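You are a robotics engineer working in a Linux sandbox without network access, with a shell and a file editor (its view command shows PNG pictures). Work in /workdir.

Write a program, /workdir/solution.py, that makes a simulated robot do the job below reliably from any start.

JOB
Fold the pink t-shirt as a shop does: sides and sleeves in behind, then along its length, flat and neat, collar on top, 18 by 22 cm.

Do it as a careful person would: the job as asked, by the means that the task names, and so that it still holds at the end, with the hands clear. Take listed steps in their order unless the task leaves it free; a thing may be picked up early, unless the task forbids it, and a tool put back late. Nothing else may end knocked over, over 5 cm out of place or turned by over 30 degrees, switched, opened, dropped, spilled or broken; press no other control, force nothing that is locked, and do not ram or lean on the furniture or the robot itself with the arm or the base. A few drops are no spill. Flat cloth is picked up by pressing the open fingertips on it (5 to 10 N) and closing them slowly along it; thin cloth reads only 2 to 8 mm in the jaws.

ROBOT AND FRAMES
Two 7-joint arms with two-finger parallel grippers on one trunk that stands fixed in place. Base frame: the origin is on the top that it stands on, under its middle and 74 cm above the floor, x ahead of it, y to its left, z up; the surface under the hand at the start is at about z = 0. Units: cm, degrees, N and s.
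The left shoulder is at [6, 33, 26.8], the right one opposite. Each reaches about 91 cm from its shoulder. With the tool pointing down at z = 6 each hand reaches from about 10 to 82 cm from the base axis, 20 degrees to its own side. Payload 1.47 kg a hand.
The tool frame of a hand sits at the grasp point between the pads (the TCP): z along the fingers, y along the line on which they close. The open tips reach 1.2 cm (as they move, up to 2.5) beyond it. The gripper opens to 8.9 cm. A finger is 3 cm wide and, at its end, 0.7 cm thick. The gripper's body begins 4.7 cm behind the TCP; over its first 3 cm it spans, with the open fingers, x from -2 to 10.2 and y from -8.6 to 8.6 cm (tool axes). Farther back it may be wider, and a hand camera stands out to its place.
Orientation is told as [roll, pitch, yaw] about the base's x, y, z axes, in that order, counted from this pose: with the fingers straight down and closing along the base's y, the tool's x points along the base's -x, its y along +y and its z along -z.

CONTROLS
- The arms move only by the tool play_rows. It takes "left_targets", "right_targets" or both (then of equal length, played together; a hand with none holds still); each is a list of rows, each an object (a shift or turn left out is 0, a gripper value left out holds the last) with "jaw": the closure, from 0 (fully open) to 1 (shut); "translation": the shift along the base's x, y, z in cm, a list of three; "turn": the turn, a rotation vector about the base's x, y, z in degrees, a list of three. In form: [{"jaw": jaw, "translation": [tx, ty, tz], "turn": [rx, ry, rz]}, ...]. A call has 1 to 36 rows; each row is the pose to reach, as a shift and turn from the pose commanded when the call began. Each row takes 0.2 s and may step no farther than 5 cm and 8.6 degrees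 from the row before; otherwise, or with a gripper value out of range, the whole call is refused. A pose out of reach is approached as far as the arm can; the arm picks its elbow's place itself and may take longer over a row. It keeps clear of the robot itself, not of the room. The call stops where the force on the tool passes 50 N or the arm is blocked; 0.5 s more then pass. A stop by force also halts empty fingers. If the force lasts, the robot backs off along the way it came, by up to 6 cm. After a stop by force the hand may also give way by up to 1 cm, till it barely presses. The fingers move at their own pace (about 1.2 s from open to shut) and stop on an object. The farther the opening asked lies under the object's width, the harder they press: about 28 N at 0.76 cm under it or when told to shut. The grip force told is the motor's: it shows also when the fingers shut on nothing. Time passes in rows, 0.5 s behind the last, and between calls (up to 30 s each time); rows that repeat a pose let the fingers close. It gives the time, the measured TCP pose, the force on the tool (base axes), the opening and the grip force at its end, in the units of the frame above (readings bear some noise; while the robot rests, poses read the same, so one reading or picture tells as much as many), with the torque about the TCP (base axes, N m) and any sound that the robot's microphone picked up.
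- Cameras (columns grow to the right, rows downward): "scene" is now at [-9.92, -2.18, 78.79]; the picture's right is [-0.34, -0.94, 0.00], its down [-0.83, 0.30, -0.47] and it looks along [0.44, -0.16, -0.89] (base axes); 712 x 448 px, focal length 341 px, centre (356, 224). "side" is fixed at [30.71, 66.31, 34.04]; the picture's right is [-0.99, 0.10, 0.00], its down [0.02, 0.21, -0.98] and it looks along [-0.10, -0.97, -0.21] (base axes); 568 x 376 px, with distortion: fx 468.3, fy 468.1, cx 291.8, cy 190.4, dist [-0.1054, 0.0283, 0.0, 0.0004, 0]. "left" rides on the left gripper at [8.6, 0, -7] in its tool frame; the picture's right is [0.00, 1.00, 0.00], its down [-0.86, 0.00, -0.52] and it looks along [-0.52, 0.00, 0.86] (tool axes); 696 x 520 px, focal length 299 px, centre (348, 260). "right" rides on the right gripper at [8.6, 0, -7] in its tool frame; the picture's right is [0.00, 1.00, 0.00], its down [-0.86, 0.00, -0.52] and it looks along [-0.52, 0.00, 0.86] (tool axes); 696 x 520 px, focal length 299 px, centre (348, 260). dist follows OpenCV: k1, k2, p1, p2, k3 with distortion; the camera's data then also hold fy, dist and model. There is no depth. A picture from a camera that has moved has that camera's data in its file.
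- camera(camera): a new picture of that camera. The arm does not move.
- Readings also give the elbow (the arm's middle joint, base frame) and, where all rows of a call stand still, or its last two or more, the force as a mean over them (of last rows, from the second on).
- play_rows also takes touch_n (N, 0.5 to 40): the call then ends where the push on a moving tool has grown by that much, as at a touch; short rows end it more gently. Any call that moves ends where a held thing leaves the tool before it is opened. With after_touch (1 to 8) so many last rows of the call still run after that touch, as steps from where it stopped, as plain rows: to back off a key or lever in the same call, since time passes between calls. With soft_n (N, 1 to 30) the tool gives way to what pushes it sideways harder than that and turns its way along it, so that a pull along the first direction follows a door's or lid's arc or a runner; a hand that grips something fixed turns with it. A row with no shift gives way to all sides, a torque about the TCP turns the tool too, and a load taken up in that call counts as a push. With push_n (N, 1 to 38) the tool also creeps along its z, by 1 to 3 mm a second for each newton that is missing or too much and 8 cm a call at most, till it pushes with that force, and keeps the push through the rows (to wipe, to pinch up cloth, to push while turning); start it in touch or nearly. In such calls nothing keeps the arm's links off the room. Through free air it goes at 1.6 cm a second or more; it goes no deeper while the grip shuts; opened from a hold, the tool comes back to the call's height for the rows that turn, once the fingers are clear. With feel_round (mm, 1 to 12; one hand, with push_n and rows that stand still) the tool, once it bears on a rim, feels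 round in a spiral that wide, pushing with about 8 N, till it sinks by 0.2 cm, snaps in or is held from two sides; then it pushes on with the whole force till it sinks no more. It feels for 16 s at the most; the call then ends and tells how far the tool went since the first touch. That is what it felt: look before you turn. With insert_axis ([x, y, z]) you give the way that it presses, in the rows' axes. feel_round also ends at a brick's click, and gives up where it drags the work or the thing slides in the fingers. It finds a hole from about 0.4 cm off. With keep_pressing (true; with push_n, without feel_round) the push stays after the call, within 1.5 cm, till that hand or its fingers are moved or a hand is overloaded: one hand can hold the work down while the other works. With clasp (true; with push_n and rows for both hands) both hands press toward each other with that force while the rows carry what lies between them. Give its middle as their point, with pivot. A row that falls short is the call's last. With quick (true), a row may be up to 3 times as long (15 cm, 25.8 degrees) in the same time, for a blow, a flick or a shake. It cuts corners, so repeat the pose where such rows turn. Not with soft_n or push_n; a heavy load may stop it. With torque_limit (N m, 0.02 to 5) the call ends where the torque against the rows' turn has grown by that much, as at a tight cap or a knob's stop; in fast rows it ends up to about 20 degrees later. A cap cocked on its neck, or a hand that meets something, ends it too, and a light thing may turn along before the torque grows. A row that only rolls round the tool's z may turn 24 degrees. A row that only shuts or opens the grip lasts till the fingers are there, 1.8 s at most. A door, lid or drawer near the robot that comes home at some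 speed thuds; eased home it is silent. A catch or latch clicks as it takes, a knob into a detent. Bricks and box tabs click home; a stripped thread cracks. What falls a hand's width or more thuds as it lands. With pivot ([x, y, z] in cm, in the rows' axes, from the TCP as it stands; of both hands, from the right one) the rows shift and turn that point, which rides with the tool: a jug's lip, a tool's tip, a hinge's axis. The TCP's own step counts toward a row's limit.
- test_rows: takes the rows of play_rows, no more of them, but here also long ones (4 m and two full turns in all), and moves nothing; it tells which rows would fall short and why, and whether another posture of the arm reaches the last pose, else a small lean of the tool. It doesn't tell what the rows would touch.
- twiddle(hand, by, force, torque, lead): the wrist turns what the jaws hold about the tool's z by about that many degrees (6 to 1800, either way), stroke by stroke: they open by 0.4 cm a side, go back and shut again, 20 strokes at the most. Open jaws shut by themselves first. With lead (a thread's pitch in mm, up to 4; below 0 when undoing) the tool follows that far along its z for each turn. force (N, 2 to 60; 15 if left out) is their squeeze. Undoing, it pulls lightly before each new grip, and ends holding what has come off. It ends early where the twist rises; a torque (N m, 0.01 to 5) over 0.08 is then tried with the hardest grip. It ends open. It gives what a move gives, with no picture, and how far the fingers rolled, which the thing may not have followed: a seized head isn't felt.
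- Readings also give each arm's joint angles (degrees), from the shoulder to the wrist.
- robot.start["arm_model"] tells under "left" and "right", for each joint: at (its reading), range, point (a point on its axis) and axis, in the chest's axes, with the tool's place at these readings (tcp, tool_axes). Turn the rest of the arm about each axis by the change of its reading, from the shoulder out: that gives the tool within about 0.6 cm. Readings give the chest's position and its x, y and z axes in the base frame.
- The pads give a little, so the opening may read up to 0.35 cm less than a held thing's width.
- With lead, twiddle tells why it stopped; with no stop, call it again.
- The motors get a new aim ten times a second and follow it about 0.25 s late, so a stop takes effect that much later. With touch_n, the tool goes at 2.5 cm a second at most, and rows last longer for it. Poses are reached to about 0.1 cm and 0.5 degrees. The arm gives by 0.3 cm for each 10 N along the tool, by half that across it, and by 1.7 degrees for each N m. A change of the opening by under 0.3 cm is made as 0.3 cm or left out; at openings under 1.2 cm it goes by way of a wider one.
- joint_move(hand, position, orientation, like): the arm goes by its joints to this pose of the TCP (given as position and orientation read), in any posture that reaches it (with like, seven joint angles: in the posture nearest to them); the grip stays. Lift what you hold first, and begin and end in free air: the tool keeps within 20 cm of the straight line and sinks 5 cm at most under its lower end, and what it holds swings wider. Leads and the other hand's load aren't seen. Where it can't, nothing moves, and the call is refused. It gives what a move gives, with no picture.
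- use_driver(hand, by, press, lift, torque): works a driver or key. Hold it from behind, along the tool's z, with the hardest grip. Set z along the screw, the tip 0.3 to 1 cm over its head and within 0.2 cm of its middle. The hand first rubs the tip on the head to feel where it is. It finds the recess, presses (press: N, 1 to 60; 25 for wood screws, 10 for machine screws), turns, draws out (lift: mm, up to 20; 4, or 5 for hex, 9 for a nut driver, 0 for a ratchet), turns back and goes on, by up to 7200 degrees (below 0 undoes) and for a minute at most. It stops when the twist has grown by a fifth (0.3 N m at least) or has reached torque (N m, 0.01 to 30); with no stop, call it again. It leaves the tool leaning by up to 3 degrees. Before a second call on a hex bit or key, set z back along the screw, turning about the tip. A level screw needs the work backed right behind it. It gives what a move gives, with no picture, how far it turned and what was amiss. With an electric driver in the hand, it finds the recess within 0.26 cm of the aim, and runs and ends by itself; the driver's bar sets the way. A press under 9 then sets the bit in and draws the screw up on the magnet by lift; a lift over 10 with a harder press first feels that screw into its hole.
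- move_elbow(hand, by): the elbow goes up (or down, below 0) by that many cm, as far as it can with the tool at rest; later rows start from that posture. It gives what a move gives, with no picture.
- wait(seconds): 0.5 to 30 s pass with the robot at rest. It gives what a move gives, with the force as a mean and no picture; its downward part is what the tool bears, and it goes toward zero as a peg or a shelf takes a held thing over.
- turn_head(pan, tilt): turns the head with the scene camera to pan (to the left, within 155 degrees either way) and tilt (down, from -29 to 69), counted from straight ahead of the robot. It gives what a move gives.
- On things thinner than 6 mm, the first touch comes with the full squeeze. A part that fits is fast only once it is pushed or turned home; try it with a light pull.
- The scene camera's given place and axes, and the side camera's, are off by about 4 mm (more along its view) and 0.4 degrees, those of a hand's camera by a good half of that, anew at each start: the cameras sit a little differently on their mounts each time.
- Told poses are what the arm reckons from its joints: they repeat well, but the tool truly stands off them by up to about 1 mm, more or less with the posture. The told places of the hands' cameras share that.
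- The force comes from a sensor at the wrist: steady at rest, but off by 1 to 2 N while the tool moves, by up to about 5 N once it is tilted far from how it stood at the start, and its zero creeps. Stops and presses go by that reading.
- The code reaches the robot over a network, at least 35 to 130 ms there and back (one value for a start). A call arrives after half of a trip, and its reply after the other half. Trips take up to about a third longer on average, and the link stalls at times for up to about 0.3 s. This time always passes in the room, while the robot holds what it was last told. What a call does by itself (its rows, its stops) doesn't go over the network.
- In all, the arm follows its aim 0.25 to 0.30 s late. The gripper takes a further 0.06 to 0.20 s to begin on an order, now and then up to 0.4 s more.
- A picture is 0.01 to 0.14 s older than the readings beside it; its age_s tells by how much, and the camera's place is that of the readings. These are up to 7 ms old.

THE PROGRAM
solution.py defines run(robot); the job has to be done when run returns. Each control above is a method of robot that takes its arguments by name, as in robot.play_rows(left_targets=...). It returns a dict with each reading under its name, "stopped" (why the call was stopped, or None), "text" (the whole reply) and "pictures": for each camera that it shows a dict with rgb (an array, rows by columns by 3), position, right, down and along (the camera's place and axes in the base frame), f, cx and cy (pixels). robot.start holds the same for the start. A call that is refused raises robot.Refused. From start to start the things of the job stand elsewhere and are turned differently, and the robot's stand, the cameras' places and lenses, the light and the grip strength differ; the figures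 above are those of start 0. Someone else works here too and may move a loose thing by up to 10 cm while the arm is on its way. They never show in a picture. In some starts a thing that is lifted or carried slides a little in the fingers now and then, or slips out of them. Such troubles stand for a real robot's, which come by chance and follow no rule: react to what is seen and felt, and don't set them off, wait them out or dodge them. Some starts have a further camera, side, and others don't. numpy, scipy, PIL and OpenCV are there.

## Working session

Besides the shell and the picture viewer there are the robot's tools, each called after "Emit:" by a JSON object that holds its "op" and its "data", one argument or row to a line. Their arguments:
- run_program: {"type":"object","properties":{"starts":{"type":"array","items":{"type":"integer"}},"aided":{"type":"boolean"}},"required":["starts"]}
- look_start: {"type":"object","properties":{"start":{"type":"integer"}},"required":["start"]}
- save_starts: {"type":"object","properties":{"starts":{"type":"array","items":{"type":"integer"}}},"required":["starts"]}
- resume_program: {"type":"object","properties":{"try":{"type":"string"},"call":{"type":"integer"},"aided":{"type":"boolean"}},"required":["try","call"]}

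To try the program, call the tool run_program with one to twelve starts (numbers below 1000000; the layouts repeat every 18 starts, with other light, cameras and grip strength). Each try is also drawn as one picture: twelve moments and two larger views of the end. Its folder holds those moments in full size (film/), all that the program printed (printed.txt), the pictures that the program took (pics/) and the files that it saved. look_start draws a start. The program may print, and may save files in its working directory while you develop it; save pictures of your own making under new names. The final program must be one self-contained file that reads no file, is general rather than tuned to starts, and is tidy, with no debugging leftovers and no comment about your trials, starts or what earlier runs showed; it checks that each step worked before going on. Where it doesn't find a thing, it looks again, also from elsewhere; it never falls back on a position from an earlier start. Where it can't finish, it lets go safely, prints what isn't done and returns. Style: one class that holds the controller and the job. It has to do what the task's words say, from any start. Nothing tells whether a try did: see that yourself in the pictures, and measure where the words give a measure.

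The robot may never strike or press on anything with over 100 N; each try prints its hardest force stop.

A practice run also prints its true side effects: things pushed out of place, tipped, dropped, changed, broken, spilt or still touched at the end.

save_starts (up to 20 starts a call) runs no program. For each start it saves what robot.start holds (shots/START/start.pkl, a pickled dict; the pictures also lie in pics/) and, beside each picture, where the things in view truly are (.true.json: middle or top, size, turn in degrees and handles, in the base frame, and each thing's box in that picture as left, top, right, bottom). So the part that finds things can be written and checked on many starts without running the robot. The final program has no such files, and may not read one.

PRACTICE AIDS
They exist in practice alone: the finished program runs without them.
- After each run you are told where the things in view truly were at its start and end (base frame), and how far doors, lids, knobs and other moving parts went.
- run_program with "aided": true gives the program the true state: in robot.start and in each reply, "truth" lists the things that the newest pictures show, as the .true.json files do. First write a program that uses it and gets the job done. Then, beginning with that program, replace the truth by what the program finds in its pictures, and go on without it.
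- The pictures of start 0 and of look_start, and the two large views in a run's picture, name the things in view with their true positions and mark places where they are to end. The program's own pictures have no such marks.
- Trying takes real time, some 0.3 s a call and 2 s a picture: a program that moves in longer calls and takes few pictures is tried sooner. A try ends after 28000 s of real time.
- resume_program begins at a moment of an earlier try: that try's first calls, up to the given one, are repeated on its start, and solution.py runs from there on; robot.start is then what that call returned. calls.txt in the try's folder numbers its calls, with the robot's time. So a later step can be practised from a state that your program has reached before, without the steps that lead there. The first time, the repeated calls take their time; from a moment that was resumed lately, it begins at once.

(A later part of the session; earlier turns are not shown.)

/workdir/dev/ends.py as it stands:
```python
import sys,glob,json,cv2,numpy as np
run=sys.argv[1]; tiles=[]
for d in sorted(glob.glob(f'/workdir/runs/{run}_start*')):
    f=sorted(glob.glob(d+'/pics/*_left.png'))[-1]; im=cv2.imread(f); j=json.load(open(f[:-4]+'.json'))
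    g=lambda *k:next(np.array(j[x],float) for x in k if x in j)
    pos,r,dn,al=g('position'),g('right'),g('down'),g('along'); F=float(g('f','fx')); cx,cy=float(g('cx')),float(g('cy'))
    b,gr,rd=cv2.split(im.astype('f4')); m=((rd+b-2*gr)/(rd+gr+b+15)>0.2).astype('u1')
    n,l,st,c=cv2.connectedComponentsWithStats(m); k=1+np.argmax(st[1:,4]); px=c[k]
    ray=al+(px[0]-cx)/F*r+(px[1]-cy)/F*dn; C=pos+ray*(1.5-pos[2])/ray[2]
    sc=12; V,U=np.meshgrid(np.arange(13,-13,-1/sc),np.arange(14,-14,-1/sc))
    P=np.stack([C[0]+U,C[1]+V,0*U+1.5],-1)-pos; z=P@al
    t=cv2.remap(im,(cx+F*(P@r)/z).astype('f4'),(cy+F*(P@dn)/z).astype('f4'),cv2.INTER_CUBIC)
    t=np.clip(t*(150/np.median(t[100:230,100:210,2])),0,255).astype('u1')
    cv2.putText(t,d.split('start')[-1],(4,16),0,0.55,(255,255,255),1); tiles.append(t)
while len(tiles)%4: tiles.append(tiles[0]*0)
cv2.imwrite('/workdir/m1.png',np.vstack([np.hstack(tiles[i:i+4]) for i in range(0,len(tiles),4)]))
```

```bash
cd /workdir; python3 dev/ends.py 039
```

```text
(no output)
```

View /workdir/m1.png

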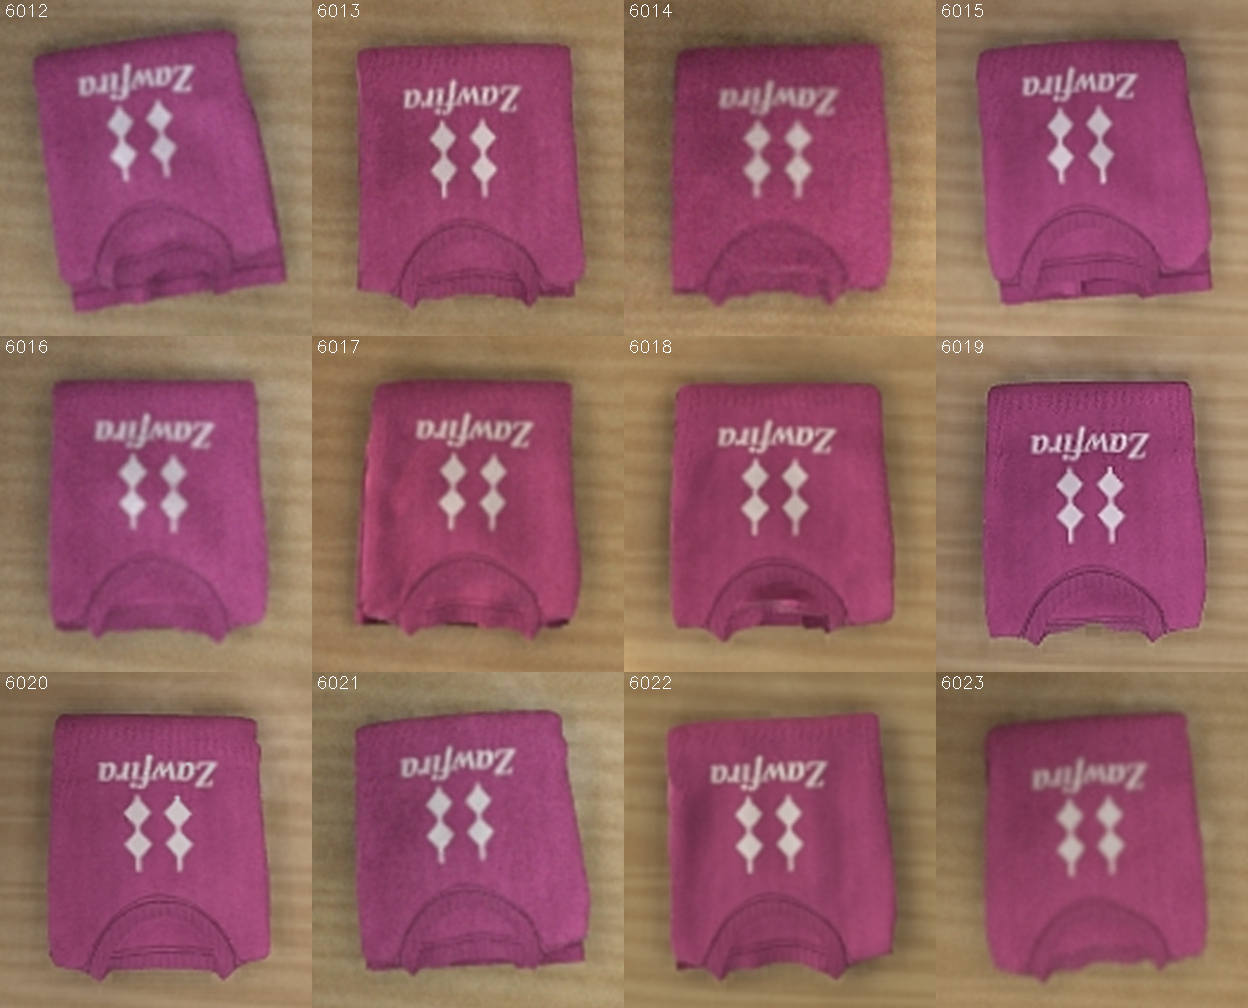

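Emit:
{"op": "run_program", "data": {
  "starts": [6024,6025,6026,6027,6028,6029,6030,6031,6032,6033,6034,6035]
}}

```text
start 6024: the program ran to its end; ended at 183 s after 108 calls; force stops 0; side effects: none; picture: runs/040_start6024/film.png
truly, at the start (base frame, cm): pink t-shirt middle [40.2, 2.2, 0.2], its own corners (two of the hem, then the upper outer ends) [[14.3, -9.7, 0.2], [20.7, 23.0, 0.2], [56.4, 24.7, 0.3], [46.6, -24.8, 0.3]], the middle of its top edge [60.1, -1.8, 0.2], 100% lying open
truly, at the end (base frame, cm): pink t-shirt middle [30.0, 1.4, 1.2], its own corners (two of the hem, then the upper outer ends) [[19.3, -0.7, 1.2], [19.2, 2.5, 1.6], [27.0, -4.5, 1.4], [28.2, 6.3, 0.9]], the middle of its top edge [20.9, 1.0, 1.4], 25% lying open
The packet measures 18.3 by 21.4 cm and fills 95% of that rectangle.
The shirt is folded.

start 6025: the program ran to its end; ended at 178 s after 108 calls; force stops 0; side effects: none; picture: runs/040_start6025/film.png
truly, at the start (base frame, cm): pink t-shirt middle [30.8, -6.7, 0.2], its own corners (two of the hem, then the upper outer ends) [[6.2, -21.0, 0.2], [9.4, 12.1, 0.2], [44.7, 17.4, 0.3], [39.8, -32.9, 0.3]], the middle of its top edge [51.0, -8.6, 0.2], 100% lying open
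truly, at the end (base frame, cm): pink t-shirt middle [29.4, 0.9, 1.2], its own corners (two of the hem, then the upper outer ends) [[18.6, -3.0, 1.7], [18.4, 2.4, 1.7], [26.7, -5.3, 1.4], [27.8, 5.5, 0.9]], the middle of its top edge [19.2, 0.9, 1.5], 27% lying open
The packet measures 18.6 by 21.4 cm and fills 96% of that rectangle.
The shirt is folded.

start 6026: the program ran to its end; ended at 186 s after 108 calls; force stops 0; side effects: none; picture: runs/040_start6026/film.png
truly, at the start (base frame, cm): pink t-shirt middle [48.2, 1.8, 0.2], its own corners (two of the hem, then the upper outer ends) [[25.8, -15.8, 0.2], [24.4, 17.4, 0.2], [58.6, 27.5, 0.3], [60.7, -22.8, 0.2]], the middle of its top edge [68.5, 2.7, 0.2], 100% lying open
truly, at the end (base frame, cm): pink t-shirt middle [30.8, 0.5, 1.2], its own corners (two of the hem, then the upper outer ends) [[19.5, -3.3, 1.1], [20.5, 2.9, 1.6], [28.0, -5.2, 1.4], [30.2, 4.3, 0.9]], the middle of its top edge [20.5, 0.6, 1.0], 26% lying open
The packet measures 18.8 by 21.5 cm and fills 94% of that rectangle.
The shirt is folded.

start 6027: the program ran to its end; ended at 187 s after 108 calls; force stops 0; side effects: none; picture: runs/040_start6027/film.png
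truly, at the start (base frame, cm): pink t-shirt middle [44.6, -7.1, 0.2], its own corners (two of the hem, then the upper outer ends) [[28.0, -30.3, 0.2], [17.3, 1.2, 0.2], [47.4, 20.5, 0.3], [63.5, -27.3, 0.3]], the middle of its top edge [63.8, -0.6, 0.2], 100% lying open
truly, at the end (base frame, cm): pink t-shirt middle [30.7, 1.1, 1.2], its own corners (two of the hem, then the upper outer ends) [[20.3, -0.8, 1.9], [20.1, 3.6, 1.8], [27.7, -4.6, 1.4], [29.0, 5.7, 0.9]], the middle of its top edge [20.2, 1.3, 1.6], 25% lying open
The packet measures 18.6 by 21.4 cm and fills 92% of that rectangle.
The shirt is folded.

start 6028: the program ran to its end; ended at 184 s after 108 calls; force stops 0; side effects: none; picture: runs/040_start6028/film.png
truly, at the start (base frame, cm): pink t-shirt middle [39.2, -3.8, 0.2], its own corners (two of the hem, then the upper outer ends) [[18.3, -23.2, 0.2], [14.1, 9.8, 0.2], [47.4, 22.7, 0.3], [53.8, -27.4, 0.3]], the middle of its top edge [59.3, -1.3, 0.2], 100% lying open
truly, at the end (base frame, cm): pink t-shirt middle [29.0, 0.8, 1.2], its own corners (two of the hem, then the upper outer ends) [[18.0, -2.0, 1.8], [18.9, 3.1, 1.6], [26.6, -5.4, 1.4], [27.6, 5.7, 0.9]], the middle of its top edge [18.5, 0.0, 1.7], 27% lying open
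The packet measures 19.0 by 21.9 cm and fills 90% of that rectangle.
The shirt is folded.

start 6029: the program ran to its end; ended at 178 s after 108 calls; force stops 0; side effects: none; picture: runs/040_start6029/film.png
truly, at the start (base frame, cm): pink t-shirt middle [47.9, -4.6, 0.2], its own corners (two of the hem, then the upper outer ends) [[22.6, -17.7, 0.2], [27.4, 15.2, 0.2], [62.9, 18.7, 0.3], [55.6, -31.2, 0.3]], the middle of its top edge [68.0, -7.5, 0.2], 100% lying open
truly, at the end (base frame, cm): pink t-shirt middle [30.2, 0.6, 1.2], its own corners (two of the hem, then the upper outer ends) [[19.7, -2.4, 1.7], [20.4, 2.7, 1.5], [27.0, -5.4, 1.6], [28.5, 3.4, 0.9]], the middle of its top edge [19.6, 0.4, 1.2], 26% lying open
The packet measures 19.1 by 21.8 cm and fills 91% of that rectangle.
The shirt is folded.

start 6030: the program ran to its end; ended at 174 s after 108 calls; force stops 0; side effects: none; picture: runs/040_start6030/film.png
truly, at the start (base frame, cm): pink t-shirt middle [39.4, -8.0, 0.2], its own corners (two of the hem, then the upper outer ends) [[14.2, -21.4, 0.2], [18.7, 11.6, 0.2], [54.2, 15.5, 0.3], [47.4, -34.5, 0.3]], the middle of its top edge [59.5, -10.7, 0.2], 100% lying open
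truly, at the end (base frame, cm): pink t-shirt middle [30.0, 0.2, 1.1], its own corners (two of the hem, then the upper outer ends) [[19.4, -3.9, 1.1], [19.5, 2.5, 1.7], [26.3, -3.4, 1.2], [28.7, 4.4, 0.9]], the middle of its top edge [19.7, 0.8, 1.0], 27% lying open
The packet measures 19.0 by 22.0 cm and fills 92% of that rectangle.
The shirt is folded.

start 6031: the program ran to its end; ended at 177 s after 108 calls; force stops 0; side effects: none; picture: runs/040_start6031/film.png
truly, at the start (base frame, cm): pink t-shirt middle [47.9, -2.0, 0.2], its own corners (two of the hem, then the upper outer ends) [[23.6, -17.0, 0.2], [26.0, 16.2, 0.2], [61.2, 22.3, 0.3], [57.6, -28.0, 0.3]], the middle of its top edge [68.1, -3.5, 0.2], 100% lying open
truly, at the end (base frame, cm): pink t-shirt middle [30.5, 1.1, 1.2], its own corners (two of the hem, then the upper outer ends) [[20.2, -1.9, 1.5], [20.3, 2.5, 1.5], [27.9, -5.1, 1.4], [29.5, 5.4, 0.9]], the middle of its top edge [19.8, 0.9, 1.5], 25% lying open
The packet measures 18.4 by 22.0 cm and fills 92% of that rectangle.
The shirt is folded.

start 6032: the program ran to its end; ended at 184 s after 108 calls; force stops 0; side effects: none; picture: runs/040_start6032/film.png
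truly, at the start (base frame, cm): pink t-shirt middle [33.1, -1.6, 0.2], its own corners (two of the hem, then the upper outer ends) [[16.1, -24.5, 0.2], [6.0, 7.2, 0.2], [36.4, 25.9, 0.3], [51.7, -22.2, 0.3]], the middle of its top edge [52.4, 4.6, 0.2], 100% lying open
truly, at the end (base frame, cm): pink t-shirt middle [24.2, 0.9, 1.2], its own corners (two of the hem, then the upper outer ends) [[13.7, -3.0, 1.1], [13.6, 2.5, 1.6], [22.2, -5.5, 1.4], [22.7, 5.6, 0.9]], the middle of its top edge [13.9, 0.6, 1.2], 26% lying open
The packet measures 18.3 by 21.8 cm and fills 94% of that rectangle.
The shirt is folded.

start 6033: the program ran to its end; ended at 186 s after 102 calls; force stops 4, the hardest at 50 N; side effects: none; picture: runs/040_start6033/film.png
truly, at the start (base frame, cm): pink t-shirt middle [30.7, 7.2, 0.2], its own corners (two of the hem, then the upper outer ends) [[16.6, -17.6, 0.2], [2.7, 12.6, 0.2], [30.5, 34.9, 0.3], [51.6, -11.0, 0.2]], the middle of its top edge [49.1, 15.6, 0.2], 100% lying open
truly, at the end (base frame, cm): pink t-shirt middle [37.2, 0.8, 0.7], its own corners (two of the hem, then the upper outer ends) [[15.0, -2.2, 2.1], [14.7, 3.2, 1.7], [47.6, -6.0, 1.4], [48.2, 7.0, 1.5]], the middle of its top edge [57.5, 0.9, 0.2], 51% lying open
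Trying again: a hand fell short (stopped in row 2 (left hand): the force on the tool passed its limit at 50 N (the readings are from after the stop); the commanded pose is now the measured one).
Trying again: a hand fell short (stopped in row 2 (left hand): the force on the tool passed its limit at 50 N (the readings are from after the stop); the commanded pose is now the measured one).
Trying again: a hand fell short (stopped in row 2 (left hand): the force on the tool passed its limit at 50 N (the readings are from after the stop); the commanded pose is now the measured one).
Stopped: a hand fell short (stopped in row 2 (left hand): the force on the tool passed its limit at 50 N (the readings are from after the stop); the commanded pose is now the measured one). Not done: the fold along the length, patting it flat, a neat packet of the right size.

start 6034: the program ran to its end; ended at 179 s after 108 calls; force stops 0; side effects: none; picture: runs/040_start6034/film.png
truly, at the start (base frame, cm): pink t-shirt middle [40.7, -6.0, 0.2], its own corners (two of the hem, then the upper outer ends) [[14.8, -17.9, 0.2], [21.1, 14.7, 0.2], [56.8, 16.6, 0.3], [47.2, -33.0, 0.3]], the middle of its top edge [60.6, -9.9, 0.2], 100% lying open
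truly, at the end (base frame, cm): pink t-shirt middle [29.6, 0.8, 1.2], its own corners (two of the hem, then the upper outer ends) [[18.9, -1.1, 1.1], [19.0, 2.9, 1.7], [26.8, -5.1, 1.8], [29.4, 2.7, 0.8]], the middle of its top edge [19.3, 0.8, 1.5], 26% lying open
The packet measures 19.1 by 21.8 cm and fills 90% of that rectangle.
The shirt is folded.

start 6035: the program ran to its end; ended at 173 s after 108 calls; force stops 0; side effects: none; picture: runs/040_start6035/film.png
truly, at the start (base frame, cm): pink t-shirt middle [47.1, -1.7, 0.2], its own corners (two of the hem, then the upper outer ends) [[20.2, -11.1, 0.2], [29.6, 20.9, 0.2], [65.3, 19.3, 0.3], [50.9, -29.1, 0.3]], the middle of its top edge [66.5, -7.4, 0.2], 100% lying open
truly, at the end (base frame, cm): pink t-shirt middle [30.2, 1.9, 1.2], its own corners (two of the hem, then the upper outer ends) [[19.9, -1.5, 1.7], [19.4, 4.0, 1.7], [27.9, -4.5, 1.7], [31.2, 3.9, 1.6]], the middle of its top edge [19.9, 1.6, 0.8], 26% lying open
The packet measures 18.3 by 21.5 cm and fills 92% of that rectangle.
The shirt is folded.
```

```bash
cd /workdir; python3 dev/ends.py 040; cmp solution.py dev/core.py && echo same
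```

```text
same
```

View /workdir/m1.png

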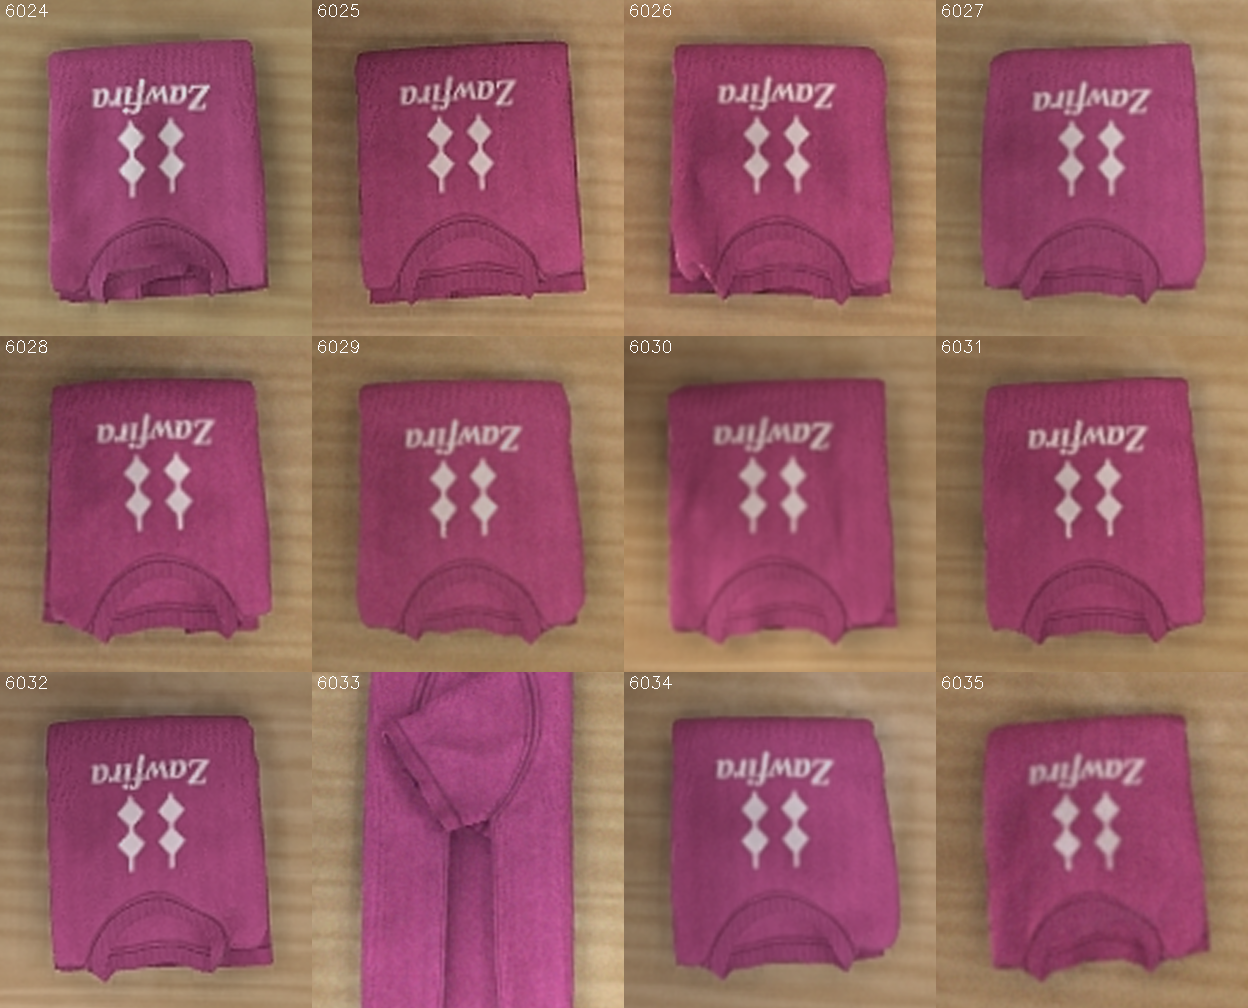

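```bash
cd /workdir; ls runs | tail -15; ls runs/040_start6033; cat runs/040_start6033/printed.txt; cat runs/040_start6033/calls.txt | tail -50
```

```text
039_start6021
039_start6022
039_start6023
040_start6024
040_start6025
040_start6026
040_start6027
040_start6028
040_start6029
040_start6030
040_start6031
040_start6032
040_start6033
040_start6034
040_start6035
calls.txt
film
film.png
pics
printed.txt
solution.py
Trying again: a hand fell short (stopped in row 2 (left hand): the force on the tool passed its limit at 50 N (the readings are from after the stop); the commanded pose is now the measured one).
Trying again: a hand fell short (stopped in row 2 (left hand): the force on the tool passed its limit at 50 N (the readings are from after the stop); the commanded pose is now the measured one).
Trying again: a hand fell short (stopped in row 2 (left hand): the force on the tool passed its limit at 50 N (the readings are from after the stop); the commanded pose is now the measured one).
Stopped: a hand fell short (stopped in row 2 (left hand): the force on the tool passed its limit at 50 N (the readings are from after the stop); the commanded pose is now the measured one). Not done: the fold along the length, patting it flat, a neat packet of the right size.
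53 82.0 s play_rows
54 83.2 s play_rows
55 86.6 s play_rows
56 87.9 s play_rows
57 89.5 s play_rows
58 90.7 s play_rows
59 92.7 s joint_move
60 94.8 s joint_move
61 97.5 s joint_move
62 99.6 s play_rows
63 99.6 s camera
64 102.3 s joint_move
65 105.8 s joint_move
66 109.4 s joint_move
67 110.3 s play_rows
68 114.0 s joint_move
69 117.6 s joint_move
70 118.6 s turn_head
71 118.7 s camera
72 121.4 s joint_move
73 122.1 s play_rows
74 122.2 s camera
75 124.9 s joint_move
76 128.4 s joint_move
77 132.0 s joint_move
78 132.9 s play_rows
79 136.5 s joint_move
80 140.0 s joint_move
81 141.1 s turn_head
82 141.1 s camera
83 143.8 s joint_move
84 144.6 s play_rows
85 144.6 s camera
86 147.4 s joint_move
87 150.8 s joint_move
88 154.4 s joint_move
89 155.3 s play_rows
90 158.8 s joint_move
91 162.3 s joint_move
92 163.4 s turn_head
93 163.4 s camera
94 166.1 s joint_move
95 167.7 s play_rows
96 167.7 s camera
97 170.5 s joint_move
98 174.0 s joint_move
99 177.6 s joint_move
100 178.4 s play_rows
101 182.0 s joint_move
102 185.5 s joint_move
```

```bash
cd /workdir; cat -n dev/core.py | sed -n 1,420p
```

```text
     1	"""Fold a pink t-shirt as a shop does, with two arms.
     2	
     3	The shirt lies on its front. It is slid square to the robot, both sides are folded
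     4	in over its back, the collar end is laid over onto the hem, and the packet is patted flat.
     5	
     6	Units are cm, degrees and N. A pose is (fingertip point, rotation, opening).
     7	The shirt's frame is (origin, angle): u runs from the middle of the hem to the collar,
     8	v to the left.
     9	"""
    10	from contextlib import suppress
    11	
    12	import cv2
    13	import numpy as np
    14	from scipy.optimize import minimize
    15	from scipy.spatial.transform import Rotation
    16	
    17	WIDTH, LENGTH = 18.0, 22.0
    18	STRIP = WIDTH - 0.7  # the sides spread a little under the weight of the upper half
    19	OVERHANG = 1.0  # of the collar's points beyond the hem, as carried
    20	
    21	HANDS = ("left", "right")
    22	SIDE = {"left": 1, "right": -1}
    23	OTHER = {"left": "right", "right": "left"}
    24	SHOULDER = (6.0, 33.0)
    25	OPEN = 8.88
    26	EMPTY = 0.15  # jaws that read less hold no cloth
    27	TIP = 2.45  # from the TCP to the end of the shut fingers
    28	CAMERA = np.array([-8.6, 0.0, 7.0 + TIP])  # from the fingertips of an upright hand
    29	X, Y, Z = np.eye(3)
    30	
    31	HEM_PLACE = (20.0, 1.0)  # here both hands reach all of the shirt
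    32	WALL_ROOM = 5.5  # between the collar and the wall, for the grippers
    33	VIEW_HEIGHT = 60.0
    34	VIEW_REACH = ([40, -8], [46, 15])  # where the left hand's camera can be held that high
    35	PINK = 0.18
    36	TRIES = 4
    37	
    38	
    39	class ShirtFolder:
    40	    """The controller and the job. A step that does not work out raises a RuntimeError."""
    41	
    42	    def __init__(self, robot):
    43	        self.robot = robot
    44	        self.mishaps = (RuntimeError, robot.Refused)
    45	        self.state = robot.start
    46	        self.aim = None
    47	        self.bias = np.zeros(2)
    48	        self.table_edge = None
    49	        self.seen = None
    50	        self.frame = None
    51	        self.half_width = None
    52	        self.length = None
    53	        self.folded = []
    54	
    55	    # Geometry
    56	
    57	    @staticmethod
    58	    def turn(axis, degrees):
    59	        return Rotation.from_rotvec(np.asarray(axis, float) * degrees, degrees=True)
    60	
    61	    def lean(self, toward, degrees):
    62	        """The turn that leans an upright hand's wrist toward a level direction."""
    63	        return self.turn(np.cross(Z, toward), degrees)
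    64	
    65	    def spin(self, points, degrees):
    66	        return np.asarray(points) @ self.turn(Z, -degrees).as_matrix()[:2, :2]
    67	
    68	    def heading(self, u, v):
    69	        return np.r_[self.spin([u, v], self.frame[1]), 0.0]
    70	
    71	    def to_base(self, u, v, z=0.0):
    72	        return np.r_[self.frame[0], z] + self.heading(u, v)
    73	
    74	    def to_shirt(self, points):
    75	        return self.spin(np.asarray(points)[..., :2] - self.frame[0], -self.frame[1])
    76	
    77	    def shift_frame(self, u, v, degrees=0.0):
    78	        self.frame = (self.to_base(u, v)[:2], self.frame[1] + degrees)
    79	
    80	    @staticmethod
    81	    def shifted(poses, shift):
    82	        return {hand: (tip + shift, rotation, opening) for hand, (tip, rotation, opening) in poses.items()}
    83	
    84	    @staticmethod
    85	    def centroid(outline):
    86	        m = cv2.moments(outline.astype(np.float32))
    87	        return np.array([m["m10"], m["m01"]]) / m["m00"]
    88	
    89	    @staticmethod
    90	    def depths(outline, points):
    91	        """How far each point lies inside an outline; below zero outside it."""
    92	        polygon = outline[::6].astype(np.float32)
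    93	        return np.array([cv2.pointPolygonTest(polygon, tuple(point), True) for point in points.tolist()])
    94	
    95	    def match(self, outline, points, guess):
    96	        """The shift and the turn about the origin that lay most of the points on an outline."""
    97	        points = points[::len(points) // 120]
    98	
    99	        def misfit(motion, reach):
   100	            return np.minimum(self.depths(outline, self.spin(points, motion[2]) + motion[:2]) ** 2, reach ** 2).mean()
   101	
   102	        for reach in (3.0, 0.6):
   103	            simplex = guess + np.vstack([np.zeros(3), np.diag([1, 1, 3]) * reach / 2])
   104	            guess = minimize(misfit, guess, args=(reach,), method="Nelder-Mead",
   105	                             options={"initial_simplex": simplex, "xatol": 0.02, "fatol": 1e-3}).x
   106	        return guess[:2], guess[2]
   107	
   108	    @staticmethod
   109	    def border(points, axis, sign, low, high):
   110	        """The outermost coordinate along an axis, every half centimetre across it."""
   111	        places, values = [], []
   112	        for place in np.arange(low, high + 0.01, 0.5):
   113	            near = points[np.abs(points[:, 1 - axis] - place) < 0.25]
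   114	            if len(near):
   115	                outermost = near[np.argmax(sign * near[:, axis])]
   116	                places.append(outermost[1 - axis])
   117	                values.append(outermost[axis])
   118	        if len(places) < max(2, high - low):
   119	            raise RuntimeError("an edge of the shirt is not where it should be")
   120	        return np.array(places), np.array(values)
   121	
   122	    def border_line(self, axis, sign, low, high):
   123	        """An edge of the shirt as a straight line in its frame."""
   124	        return np.poly1d(np.polyfit(*self.border(self.to_shirt(self.seen), axis, sign, low, high), 1))
   125	
   126	    # Motion
   127	
   128	    def rotation(self, hand):
   129	        return Rotation.from_euler("xyz", self.state[hand + "_orientation"], degrees=True)
   130	
   131	    def tip(self, hand):
   132	        return np.array(self.state[hand + "_position"]) - self.rotation(hand).apply(TIP * Z)
   133	
   134	    def holds(self, hand):
   135	        return self.state[hand + "_finger_gap"] > EMPTY
   136	
   137	    def send(self, rows, **options):
   138	        targets = {hand + "_targets": rows[hand] for hand in rows}
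   139	        self.state = self.robot.play_rows(**targets, **options)
   140	
   141	    def row(self, hand, pose):
   142	        tip, rotation, opening = pose
   143	        shift = tip + rotation.apply(TIP * Z) - self.state[hand + "_position"]
   144	        turn = (rotation * self.rotation(hand).inv()).as_rotvec(degrees=True)
   145	        row = {"translation": shift.tolist(), "turn": turn.tolist()}
   146	        if opening is not None:
   147	            row["jaw"] = float(np.clip(1 - opening / OPEN, 0, 1))
   148	        return row
   149	
   150	    def move(self, *goals, step=4.4, **options):
   151	        """Lead the fingertips through the goals, each a pose by hand, in even rows."""
   152	        last = {hand: (self.tip(hand), self.rotation(hand)) for hand in goals[0]}
   153	        path = []
   154	        for goal in goals:
   155	            shifts = {h: goal[h][0] - last[h][0] for h in last}
   156	            turns = {h: (goal[h][1] * last[h][1].inv()).as_rotvec(degrees=True) for h in last}
   157	            count = max(max(np.linalg.norm(shifts[h]) / step, np.linalg.norm(turns[h]) / 8) for h in last)
   158	            count = max(1, int(np.ceil(count)))
   159	            for share in np.arange(1, count + 1) / count:
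   160	                path.append({h: (last[h][0] + share * shifts[h], self.turn(turns[h], share) * last[h][1], goal[h][2])
   161	                             for h in last})
   162	            last = goal
   163	        for first in range(0, len(path), 36):
   164	            part = path[first:first + 36]
   165	            self.send({h: [self.row(h, poses[h]) for poses in part] for h in last}, **options)
   166	            for hand, (tip, rotation, _) in part[-1].items():
   167	                astray = np.degrees((rotation * self.rotation(hand).inv()).magnitude())
   168	                if np.linalg.norm(tip - self.tip(hand)) > 1.2 or astray > 5:
   169	                    raise RuntimeError(f"a hand fell short ({self.state['stopped'] or 'out of reach'})")
   170	
   171	    def travel(self, hand, tip, rotation):
   172	        """Go a long way by the joints, into a posture with the elbow up and clear of the walls."""
   173	        place = tip + rotation.apply(TIP * Z)
   174	        angles = rotation.as_euler("xyz", degrees=True)
   175	        inward = np.degrees(np.arctan2(SHOULDER[1] - SIDE[hand] * place[1], place[0] - SHOULDER[0]))
   176	        like = [inward, 0, 0, 130, 0, 60, inward + SIDE[hand] * (angles[2] % 360 - 180)]
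   177	        self.state = self.robot.joint_move(hand=hand, position=place.tolist(), orientation=angles.tolist(),
   178	                                           like=np.clip(like, -170, 170).tolist())
   179	        if np.linalg.norm(tip - self.tip(hand)) > 1.2:
   180	            raise RuntimeError(f"the {hand} arm fell short ({self.state['stopped']})")
   181	
   182	    def rest(self, hand):
   183	        tip = np.array([34.0, 34.0 * SIDE[hand], 25.0])
   184	        if np.linalg.norm(tip - self.tip(hand)) > 1.2:
   185	            self.travel(hand, tip, self.turn(Z, 180))
   186	
   187	    def get_ready(self, hand):
   188	        """Go to rest. An arm with a low elbow would swing wide, so it first rises and comes away from the wall."""
   189	        if self.state[hand + "_elbow"][2] < 45:
   190	            x, y, z = self.tip(hand)
   191	            with suppress(*self.mishaps):
   192	                self.state = self.robot.move_elbow(hand=hand, by=20)
   193	                self.move({hand: (np.array([min(x, 38), y, max(z, 30)]), self.rotation(hand), None)})
   194	        self.rest(hand)
   195	
   196	    def withdraw(self):
   197	        """Raise the hands off the table and take them to the sides, the farther one first."""
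   198	        low = [hand for hand in HANDS if self.tip(hand)[2] < 10]
   199	        if low:
   200	            lifted = {h: np.maximum(self.tip(h), [-np.inf, -np.inf, 5.5]) for h in low}
   201	            clear = {h: np.maximum(self.tip(h), [18, -np.inf, 11]) + SIDE[h] * Y for h in low}
   202	            self.move(*[{h: (tips[h], self.rotation(h), None) for h in low} for tips in (lifted, clear)])
   203	        for hand in sorted(HANDS, key=lambda h: -self.tip(h)[0]):
   204	            self.rest(hand)
   205	
   206	    def let_go(self):
   207	        """Open the fingers that hold cloth and withdraw."""
   208	        shut = [hand for hand in HANDS if self.state[hand + "_finger_gap"] < 1.0]
   209	        if shut:
   210	            self.move({h: (self.tip(h), self.rotation(h), 4.0) for h in shut})
   211	        self.withdraw()
   212	
   213	    # Seeing
   214	
   215	    @staticmethod
   216	    def tints(picture):
   217	        """How pink and how wooden each pixel is."""
   218	        red, green, blue = cv2.split(cv2.GaussianBlur(picture["rgb"].astype(np.float32), (0, 0), 0.8))
   219	        total = red + green + blue + 15
   220	        return (red + blue - 2 * green) / total, (green - blue) / total
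   221	
   222	    @staticmethod
   223	    def ground(picture, pixels, height):
   224	        """Where the rays of these pixels meet a level plane."""
   225	        across = (np.asarray(pixels, float) - [picture["cx"], picture["cy"]]) / picture["f"]
   226	        rays = picture["along"] + across @ np.array([picture["right"], picture["down"]])
   227	        reach = (height - picture["position"][2]) / np.minimum(rays[:, 2:], -1e-3)
   228	        return (picture["position"] + reach * rays)[:, :2]
   229	
   230	    @staticmethod
   231	    def sample(picture, image, points):
   232	        """The image's values at these points of the table, NaN outside the picture."""
   233	        rays = np.concatenate([points, np.zeros_like(points[..., :1])], -1) - picture["position"]
   234	        scale = picture["f"] / np.maximum(rays @ picture["along"], 1e-3)
   235	        columns = picture["cx"] + scale * (rays @ picture["right"])
   236	        rows = picture["cy"] + scale * (rays @ picture["down"])
   237	        return cv2.remap(image, columns.astype(np.float32), rows.astype(np.float32), cv2.INTER_LINEAR,
   238	                         borderValue=float("nan"))
   239	
   240	    def picture(self, camera):
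   241	        picture = dict(self.robot.camera(camera=camera)["pictures"][camera])
   242	        for key in ("position", "right", "down", "along"):
   243	            picture[key] = np.asarray(picture[key], float)
   244	        return picture
   245	
   246	    def outline(self, picture, height):
   247	        """The outline of the largest pink patch, on a level plane, or None."""
   248	        zoom = 3
   249	        pink = cv2.resize(self.tints(picture)[0], None, fx=zoom, fy=zoom, interpolation=cv2.INTER_CUBIC)
   250	        mask = cv2.morphologyEx((pink > PINK).astype(np.uint8), cv2.MORPH_OPEN, np.ones((3, 3)))
   251	        contours = cv2.findContours(mask, cv2.RETR_EXTERNAL, cv2.CHAIN_APPROX_NONE)[0]
   252	        if not contours:
   253	            return None
   254	        pixels = (max(contours, key=cv2.contourArea)[:, 0] + 0.5) / zoom - 0.5
   255	        outline = self.ground(picture, pixels, height)
   256	        return outline if 100 < cv2.contourArea(outline.astype(np.float32)) < 3000 else None
   257	
   258	    def locate(self):
   259	        """Find the shirt with the head camera and aim the overhead view at it."""
   260	        for pan, tilt in ((0, 58), (30, 58), (-30, 58), (0, 40), (0, 69)):
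   261	            self.state = self.robot.turn_head(pan=pan, tilt=tilt)
   262	            outline = self.outline(self.picture("scene"), 0.3)
   263	            if outline is not None:
   264	                self.aim = np.clip(self.centroid(outline), *VIEW_REACH)
   265	                return
   266	        raise RuntimeError("the shirt is not to be seen")
   267	
   268	    def overhead(self, height, yaw=180):
   269	        """A picture from above with the left hand's camera, and the outline in it."""
   270	        rotation = self.turn(Z, yaw) * self.turn(Y, 17)
   271	        for _ in range(2):
   272	            tip = np.r_[self.aim, VIEW_HEIGHT] - rotation.apply(CAMERA)
   273	            self.travel("left", tip, rotation)
   274	            self.move({"left": (tip, rotation, OPEN)})
   275	            picture = self.picture("left")
   276	            outline = self.outline(picture, height)
   277	            if outline is not None:
   278	                return picture, outline
   279	            self.rest("left")
   280	            self.locate()
   281	        raise RuntimeError("the shirt is not to be seen from above")
   282	
   283	    def calibrate(self):
   284	        """The camera's error turns with the hand, so two views a quarter turn apart tell it."""
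   285	        turned = self.overhead(0.3, 90)[1]
   286	        picture, outline = self.overhead(0.3)
   287	        shift, degrees = self.match(outline - self.aim, turned - self.aim, np.zeros(3))
   288	        if np.linalg.norm(shift) > 1.5 or abs(degrees) > 1.0:
   289	            raise RuntimeError("two views of the shirt do not agree")
   290	        self.bias = (shift + self.spin(shift, -90)) / 2
   291	        self.seen = outline - self.bias
   292	        self.find_table_edge(picture)
   293	
   294	    def find_table_edge(self, picture):
   295	        """The far edge of the table, where the wall begins; as far as the picture shows, if none is in it."""
   296	        xs = np.arange(self.centroid(self.seen)[0], 90, 0.2)
   297	        grid = np.stack(np.meshgrid(xs, self.aim[1] + np.arange(-36.0, 36.0), indexing="ij"), -1)
   298	        pink, wood = (self.sample(picture, tint, grid + self.bias) for tint in self.tints(picture))
   299	        shown = np.isfinite(wood).mean(1) > 0.8
   300	        profile = np.nanmedian(np.where(pink < 0.08, wood, np.nan)[shown], 1)
   301	        beyond = np.flatnonzero(profile < np.median(profile[:50]) - 0.035)
   302	        self.table_edge = xs[shown][beyond[0] if len(beyond) else -1]
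   303	
   304	    def survey(self, height=0.5):
   305	        """Take the hands away and see the shirt's outline from above."""
   306	        if min(self.tip(hand)[2] for hand in HANDS) < 20:
   307	            self.withdraw()
   308	        self.seen = self.overhead(height)[1] - self.bias
   309	
   310	    def moved(self, thickness):
   311	        """Whether the hand cameras show the shirt away from its last outline."""
   312	        corner = self.seen.min(0) - 20
   313	        canvas = np.zeros((900, 900), np.uint8)
   314	        cv2.fillPoly(canvas, [np.int32((self.seen - corner) * 8)], 1)
   315	        to_cloth, to_table = (cv2.distanceTransform(mask, cv2.DIST_L2, 5) for mask in (1 - canvas, canvas))
   316	        outside = (to_cloth - to_table) / 8
   317	        for hand in HANDS:
   318	            picture = self.picture(hand)
   319	            rows, columns = picture["rgb"].shape[:2]
   320	            pixels = np.mgrid[2:columns:4, 2:int(0.56 * rows):4].reshape(2, -1).T  # above the fingers
   321	            pink, wood = (tint[pixels[:, 1], pixels[:, 0]] for tint in self.tints(picture))
   322	            low, high = (self.ground(picture, pixels, z) for z in (0.0, thickness))
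   323	            near = np.linalg.norm(low - picture["position"][:2], axis=1) < 1.3 * picture["position"][2]
   324	            low, high = (outside[tuple(np.clip(np.int32((p - corner) * 8), 0, 899).T[::-1])] for p in (low, high))
   325	            wrong = ((pink > 0.28) & (np.minimum(low, high) > 1.0)) | ((pink < 0.08) & (wood > 0.04) & (low < -1.0))
   326	            if (wrong & near).sum() > 40:
   327	                return True
   328	        return False
   329	
   330	    # Measuring
   331	
   332	    def align(self, *sides):
   333	        """Set the frame by the hem and by the lower half of one open side, or of both sides."""
   334	        lines = [self.border_line(1, side, 2, 0.45 * self.length) - side * self.half_width for side in sides]
   335	        middle = (lines[0] + lines[-1]) / 2
   336	        self.shift_frame(0, middle(0), np.degrees(middle[1]))
   337	        self.shift_frame(self.border_line(0, -1, -6, 6)(0), 0)
   338	
   339	    def measure(self):
   340	        """Find the frame and the size of the open shirt, whose outline is symmetric."""
   341	        centre = self.centroid(self.seen)
   342	        probes = self.seen[::len(self.seen) // 80] - centre
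   343	
   344	        def asymmetry(angle):
   345	            return np.abs(self.depths(self.seen, centre + self.spin(probes * [1, -1], 2 * angle))).mean()
   346	
   347	        self.frame = (centre, min(np.arange(-90.0, 90.0), key=asymmetry))
   348	        points = self.to_shirt(self.seen)
   349	        if points[np.argmax(np.abs(points[:, 1])), 0] < 0:
   350	            self.shift_frame(0, 0, -180 if self.frame[1] > 0 else 180)
   351	        self.shift_frame(self.to_shirt(self.seen)[:, 0].min(), 0)
   352	        self.length = self.to_shirt(self.seen)[:, 0].max()
   353	        left, right = (self.border_line(1, side, 2, 0.45 * self.length) for side in (1, -1))
   354	        self.half_width = (left - right)(0.25 * self.length) / 2
   355	        self.align(1, -1)
   356	        self.length = self.to_shirt(self.seen)[:, 0].max()
   357	        if asymmetry(self.frame[1]) > 0.6:
   358	            raise RuntimeError("the shirt does not lie open")
   359	
   360	    def track(self, shape):
   361	        """Survey the shirt and carry the frame along; tells whether it still has this outline."""
   362	        self.survey()
   363	        guess = self.centroid(self.to_shirt(self.seen)) - self.centroid(shape)
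   364	        shift, degrees = self.match(self.to_shirt(self.seen), shape, np.r_[guess, 0])
   365	        self.shift_frame(*shift, degrees)
   366	        points = self.to_shirt(self.seen)
   367	        return max(np.abs(self.depths(a, b[::10])).max() for a, b in ((points, shape), (shape, points))) < 3.5
   368	
   369	    def cuff(self, side):
   370	        """The upper end of a sleeve's cuff, and the way from there to its lower end."""
   371	        points = self.to_shirt(self.seen) * [1, side]
   372	        sleeve = points[points[:, 1] > self.half_width + 1.5]
   373	        if len(sleeve) < 50:
   374	            raise RuntimeError("a sleeve does not lie open")
   375	        upper, lower = sleeve[np.argmax(sleeve @ [0.25, 1])], sleeve[np.argmax(sleeve @ [-1, 0.25])]
   376	        return upper * [1, side], (lower - upper) * [1, side] / np.linalg.norm(lower - upper)
   377	
   378	    def shoulders(self):
   379	        """How far the collar is turned, its top in the middle of the strip, and the strip's upper corners."""
   380	        points = self.to_shirt(self.seen)
   381	        left, right = (points[np.argmax(points @ [1, 0.25 * side])] for side in (1, -1))
   382	        askew = np.degrees(np.arctan2(right[0] - left[0], left[1] - right[1]))
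   383	        corners = {h: points[np.argmax(points @ self.spin([1, SIDE[h]], askew))] for h in HANDS}
   384	        top = [self.spin(left, -askew)[0], self.spin(corners["left"] + corners["right"], -askew)[1] / 2]
   385	        return askew, self.spin(top, askew), corners
   386	
   387	    def follow_hem(self):
   388	        """If the hand cameras show that the lower half has been drawn along, set the frame by the hem's corners."""
   389	        corners = []
   390	        for hand in HANDS:
   391	            outline = self.outline(self.picture(hand), 0.8)
   392	            if outline is None:
   393	                return
   394	            points = self.to_shirt(outline)
   395	            corners.append(points[np.argmax(points @ [-1, SIDE[hand]])])
   396	        middle, across = np.mean(corners, 0), corners[0] - corners[1]
   397	        if abs(np.linalg.norm(across) - STRIP) < 2.5 and np.linalg.norm(middle) > 0.8:
   398	            self.shift_frame(*middle, np.degrees(np.arctan2(-across[0], across[1])))
   399	
   400	    def measure_packet(self, tolerance):
   401	        """Survey the packet, centre the frame on it and check that it is a rectangle of about the right size."""
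   402	        self.survey(1.2)
   403	        points = self.to_shirt(self.seen).astype(np.float32)
   404	        (u, v), size, _ = cv2.minAreaRect(points)
   405	        self.shift_frame(u - LENGTH / 2, v)
   406	        width, length = sorted(size)
   407	        fill = cv2.contourArea(points) / (width * length)
   408	        report = f"{width:.1f} by {length:.1f} cm and fills {fill:.0%} of that rectangle"
   409	        if max(abs(width - WIDTH), abs(length - LENGTH)) > tolerance or 1 - fill > 0.075 * tolerance:
   410	            raise RuntimeError(f"the packet is out of shape, it measures {report}")
   411	        return report
   412	
   413	    # Handling
   414	
   415	    def hover(self, poses, height):
   416	        """Bring the fingertips this high over their poses, the nearer hand first."""
   417	        self.rest("left")
   418	        for hand in sorted(poses, key=lambda h: poses[h][0][0]):
   419	            self.travel(hand, poses[hand][0] + [0, 3 * SIDE[hand], 12], poses[hand][1])
   420	        self.move(self.shifted(poses, height * Z))
```

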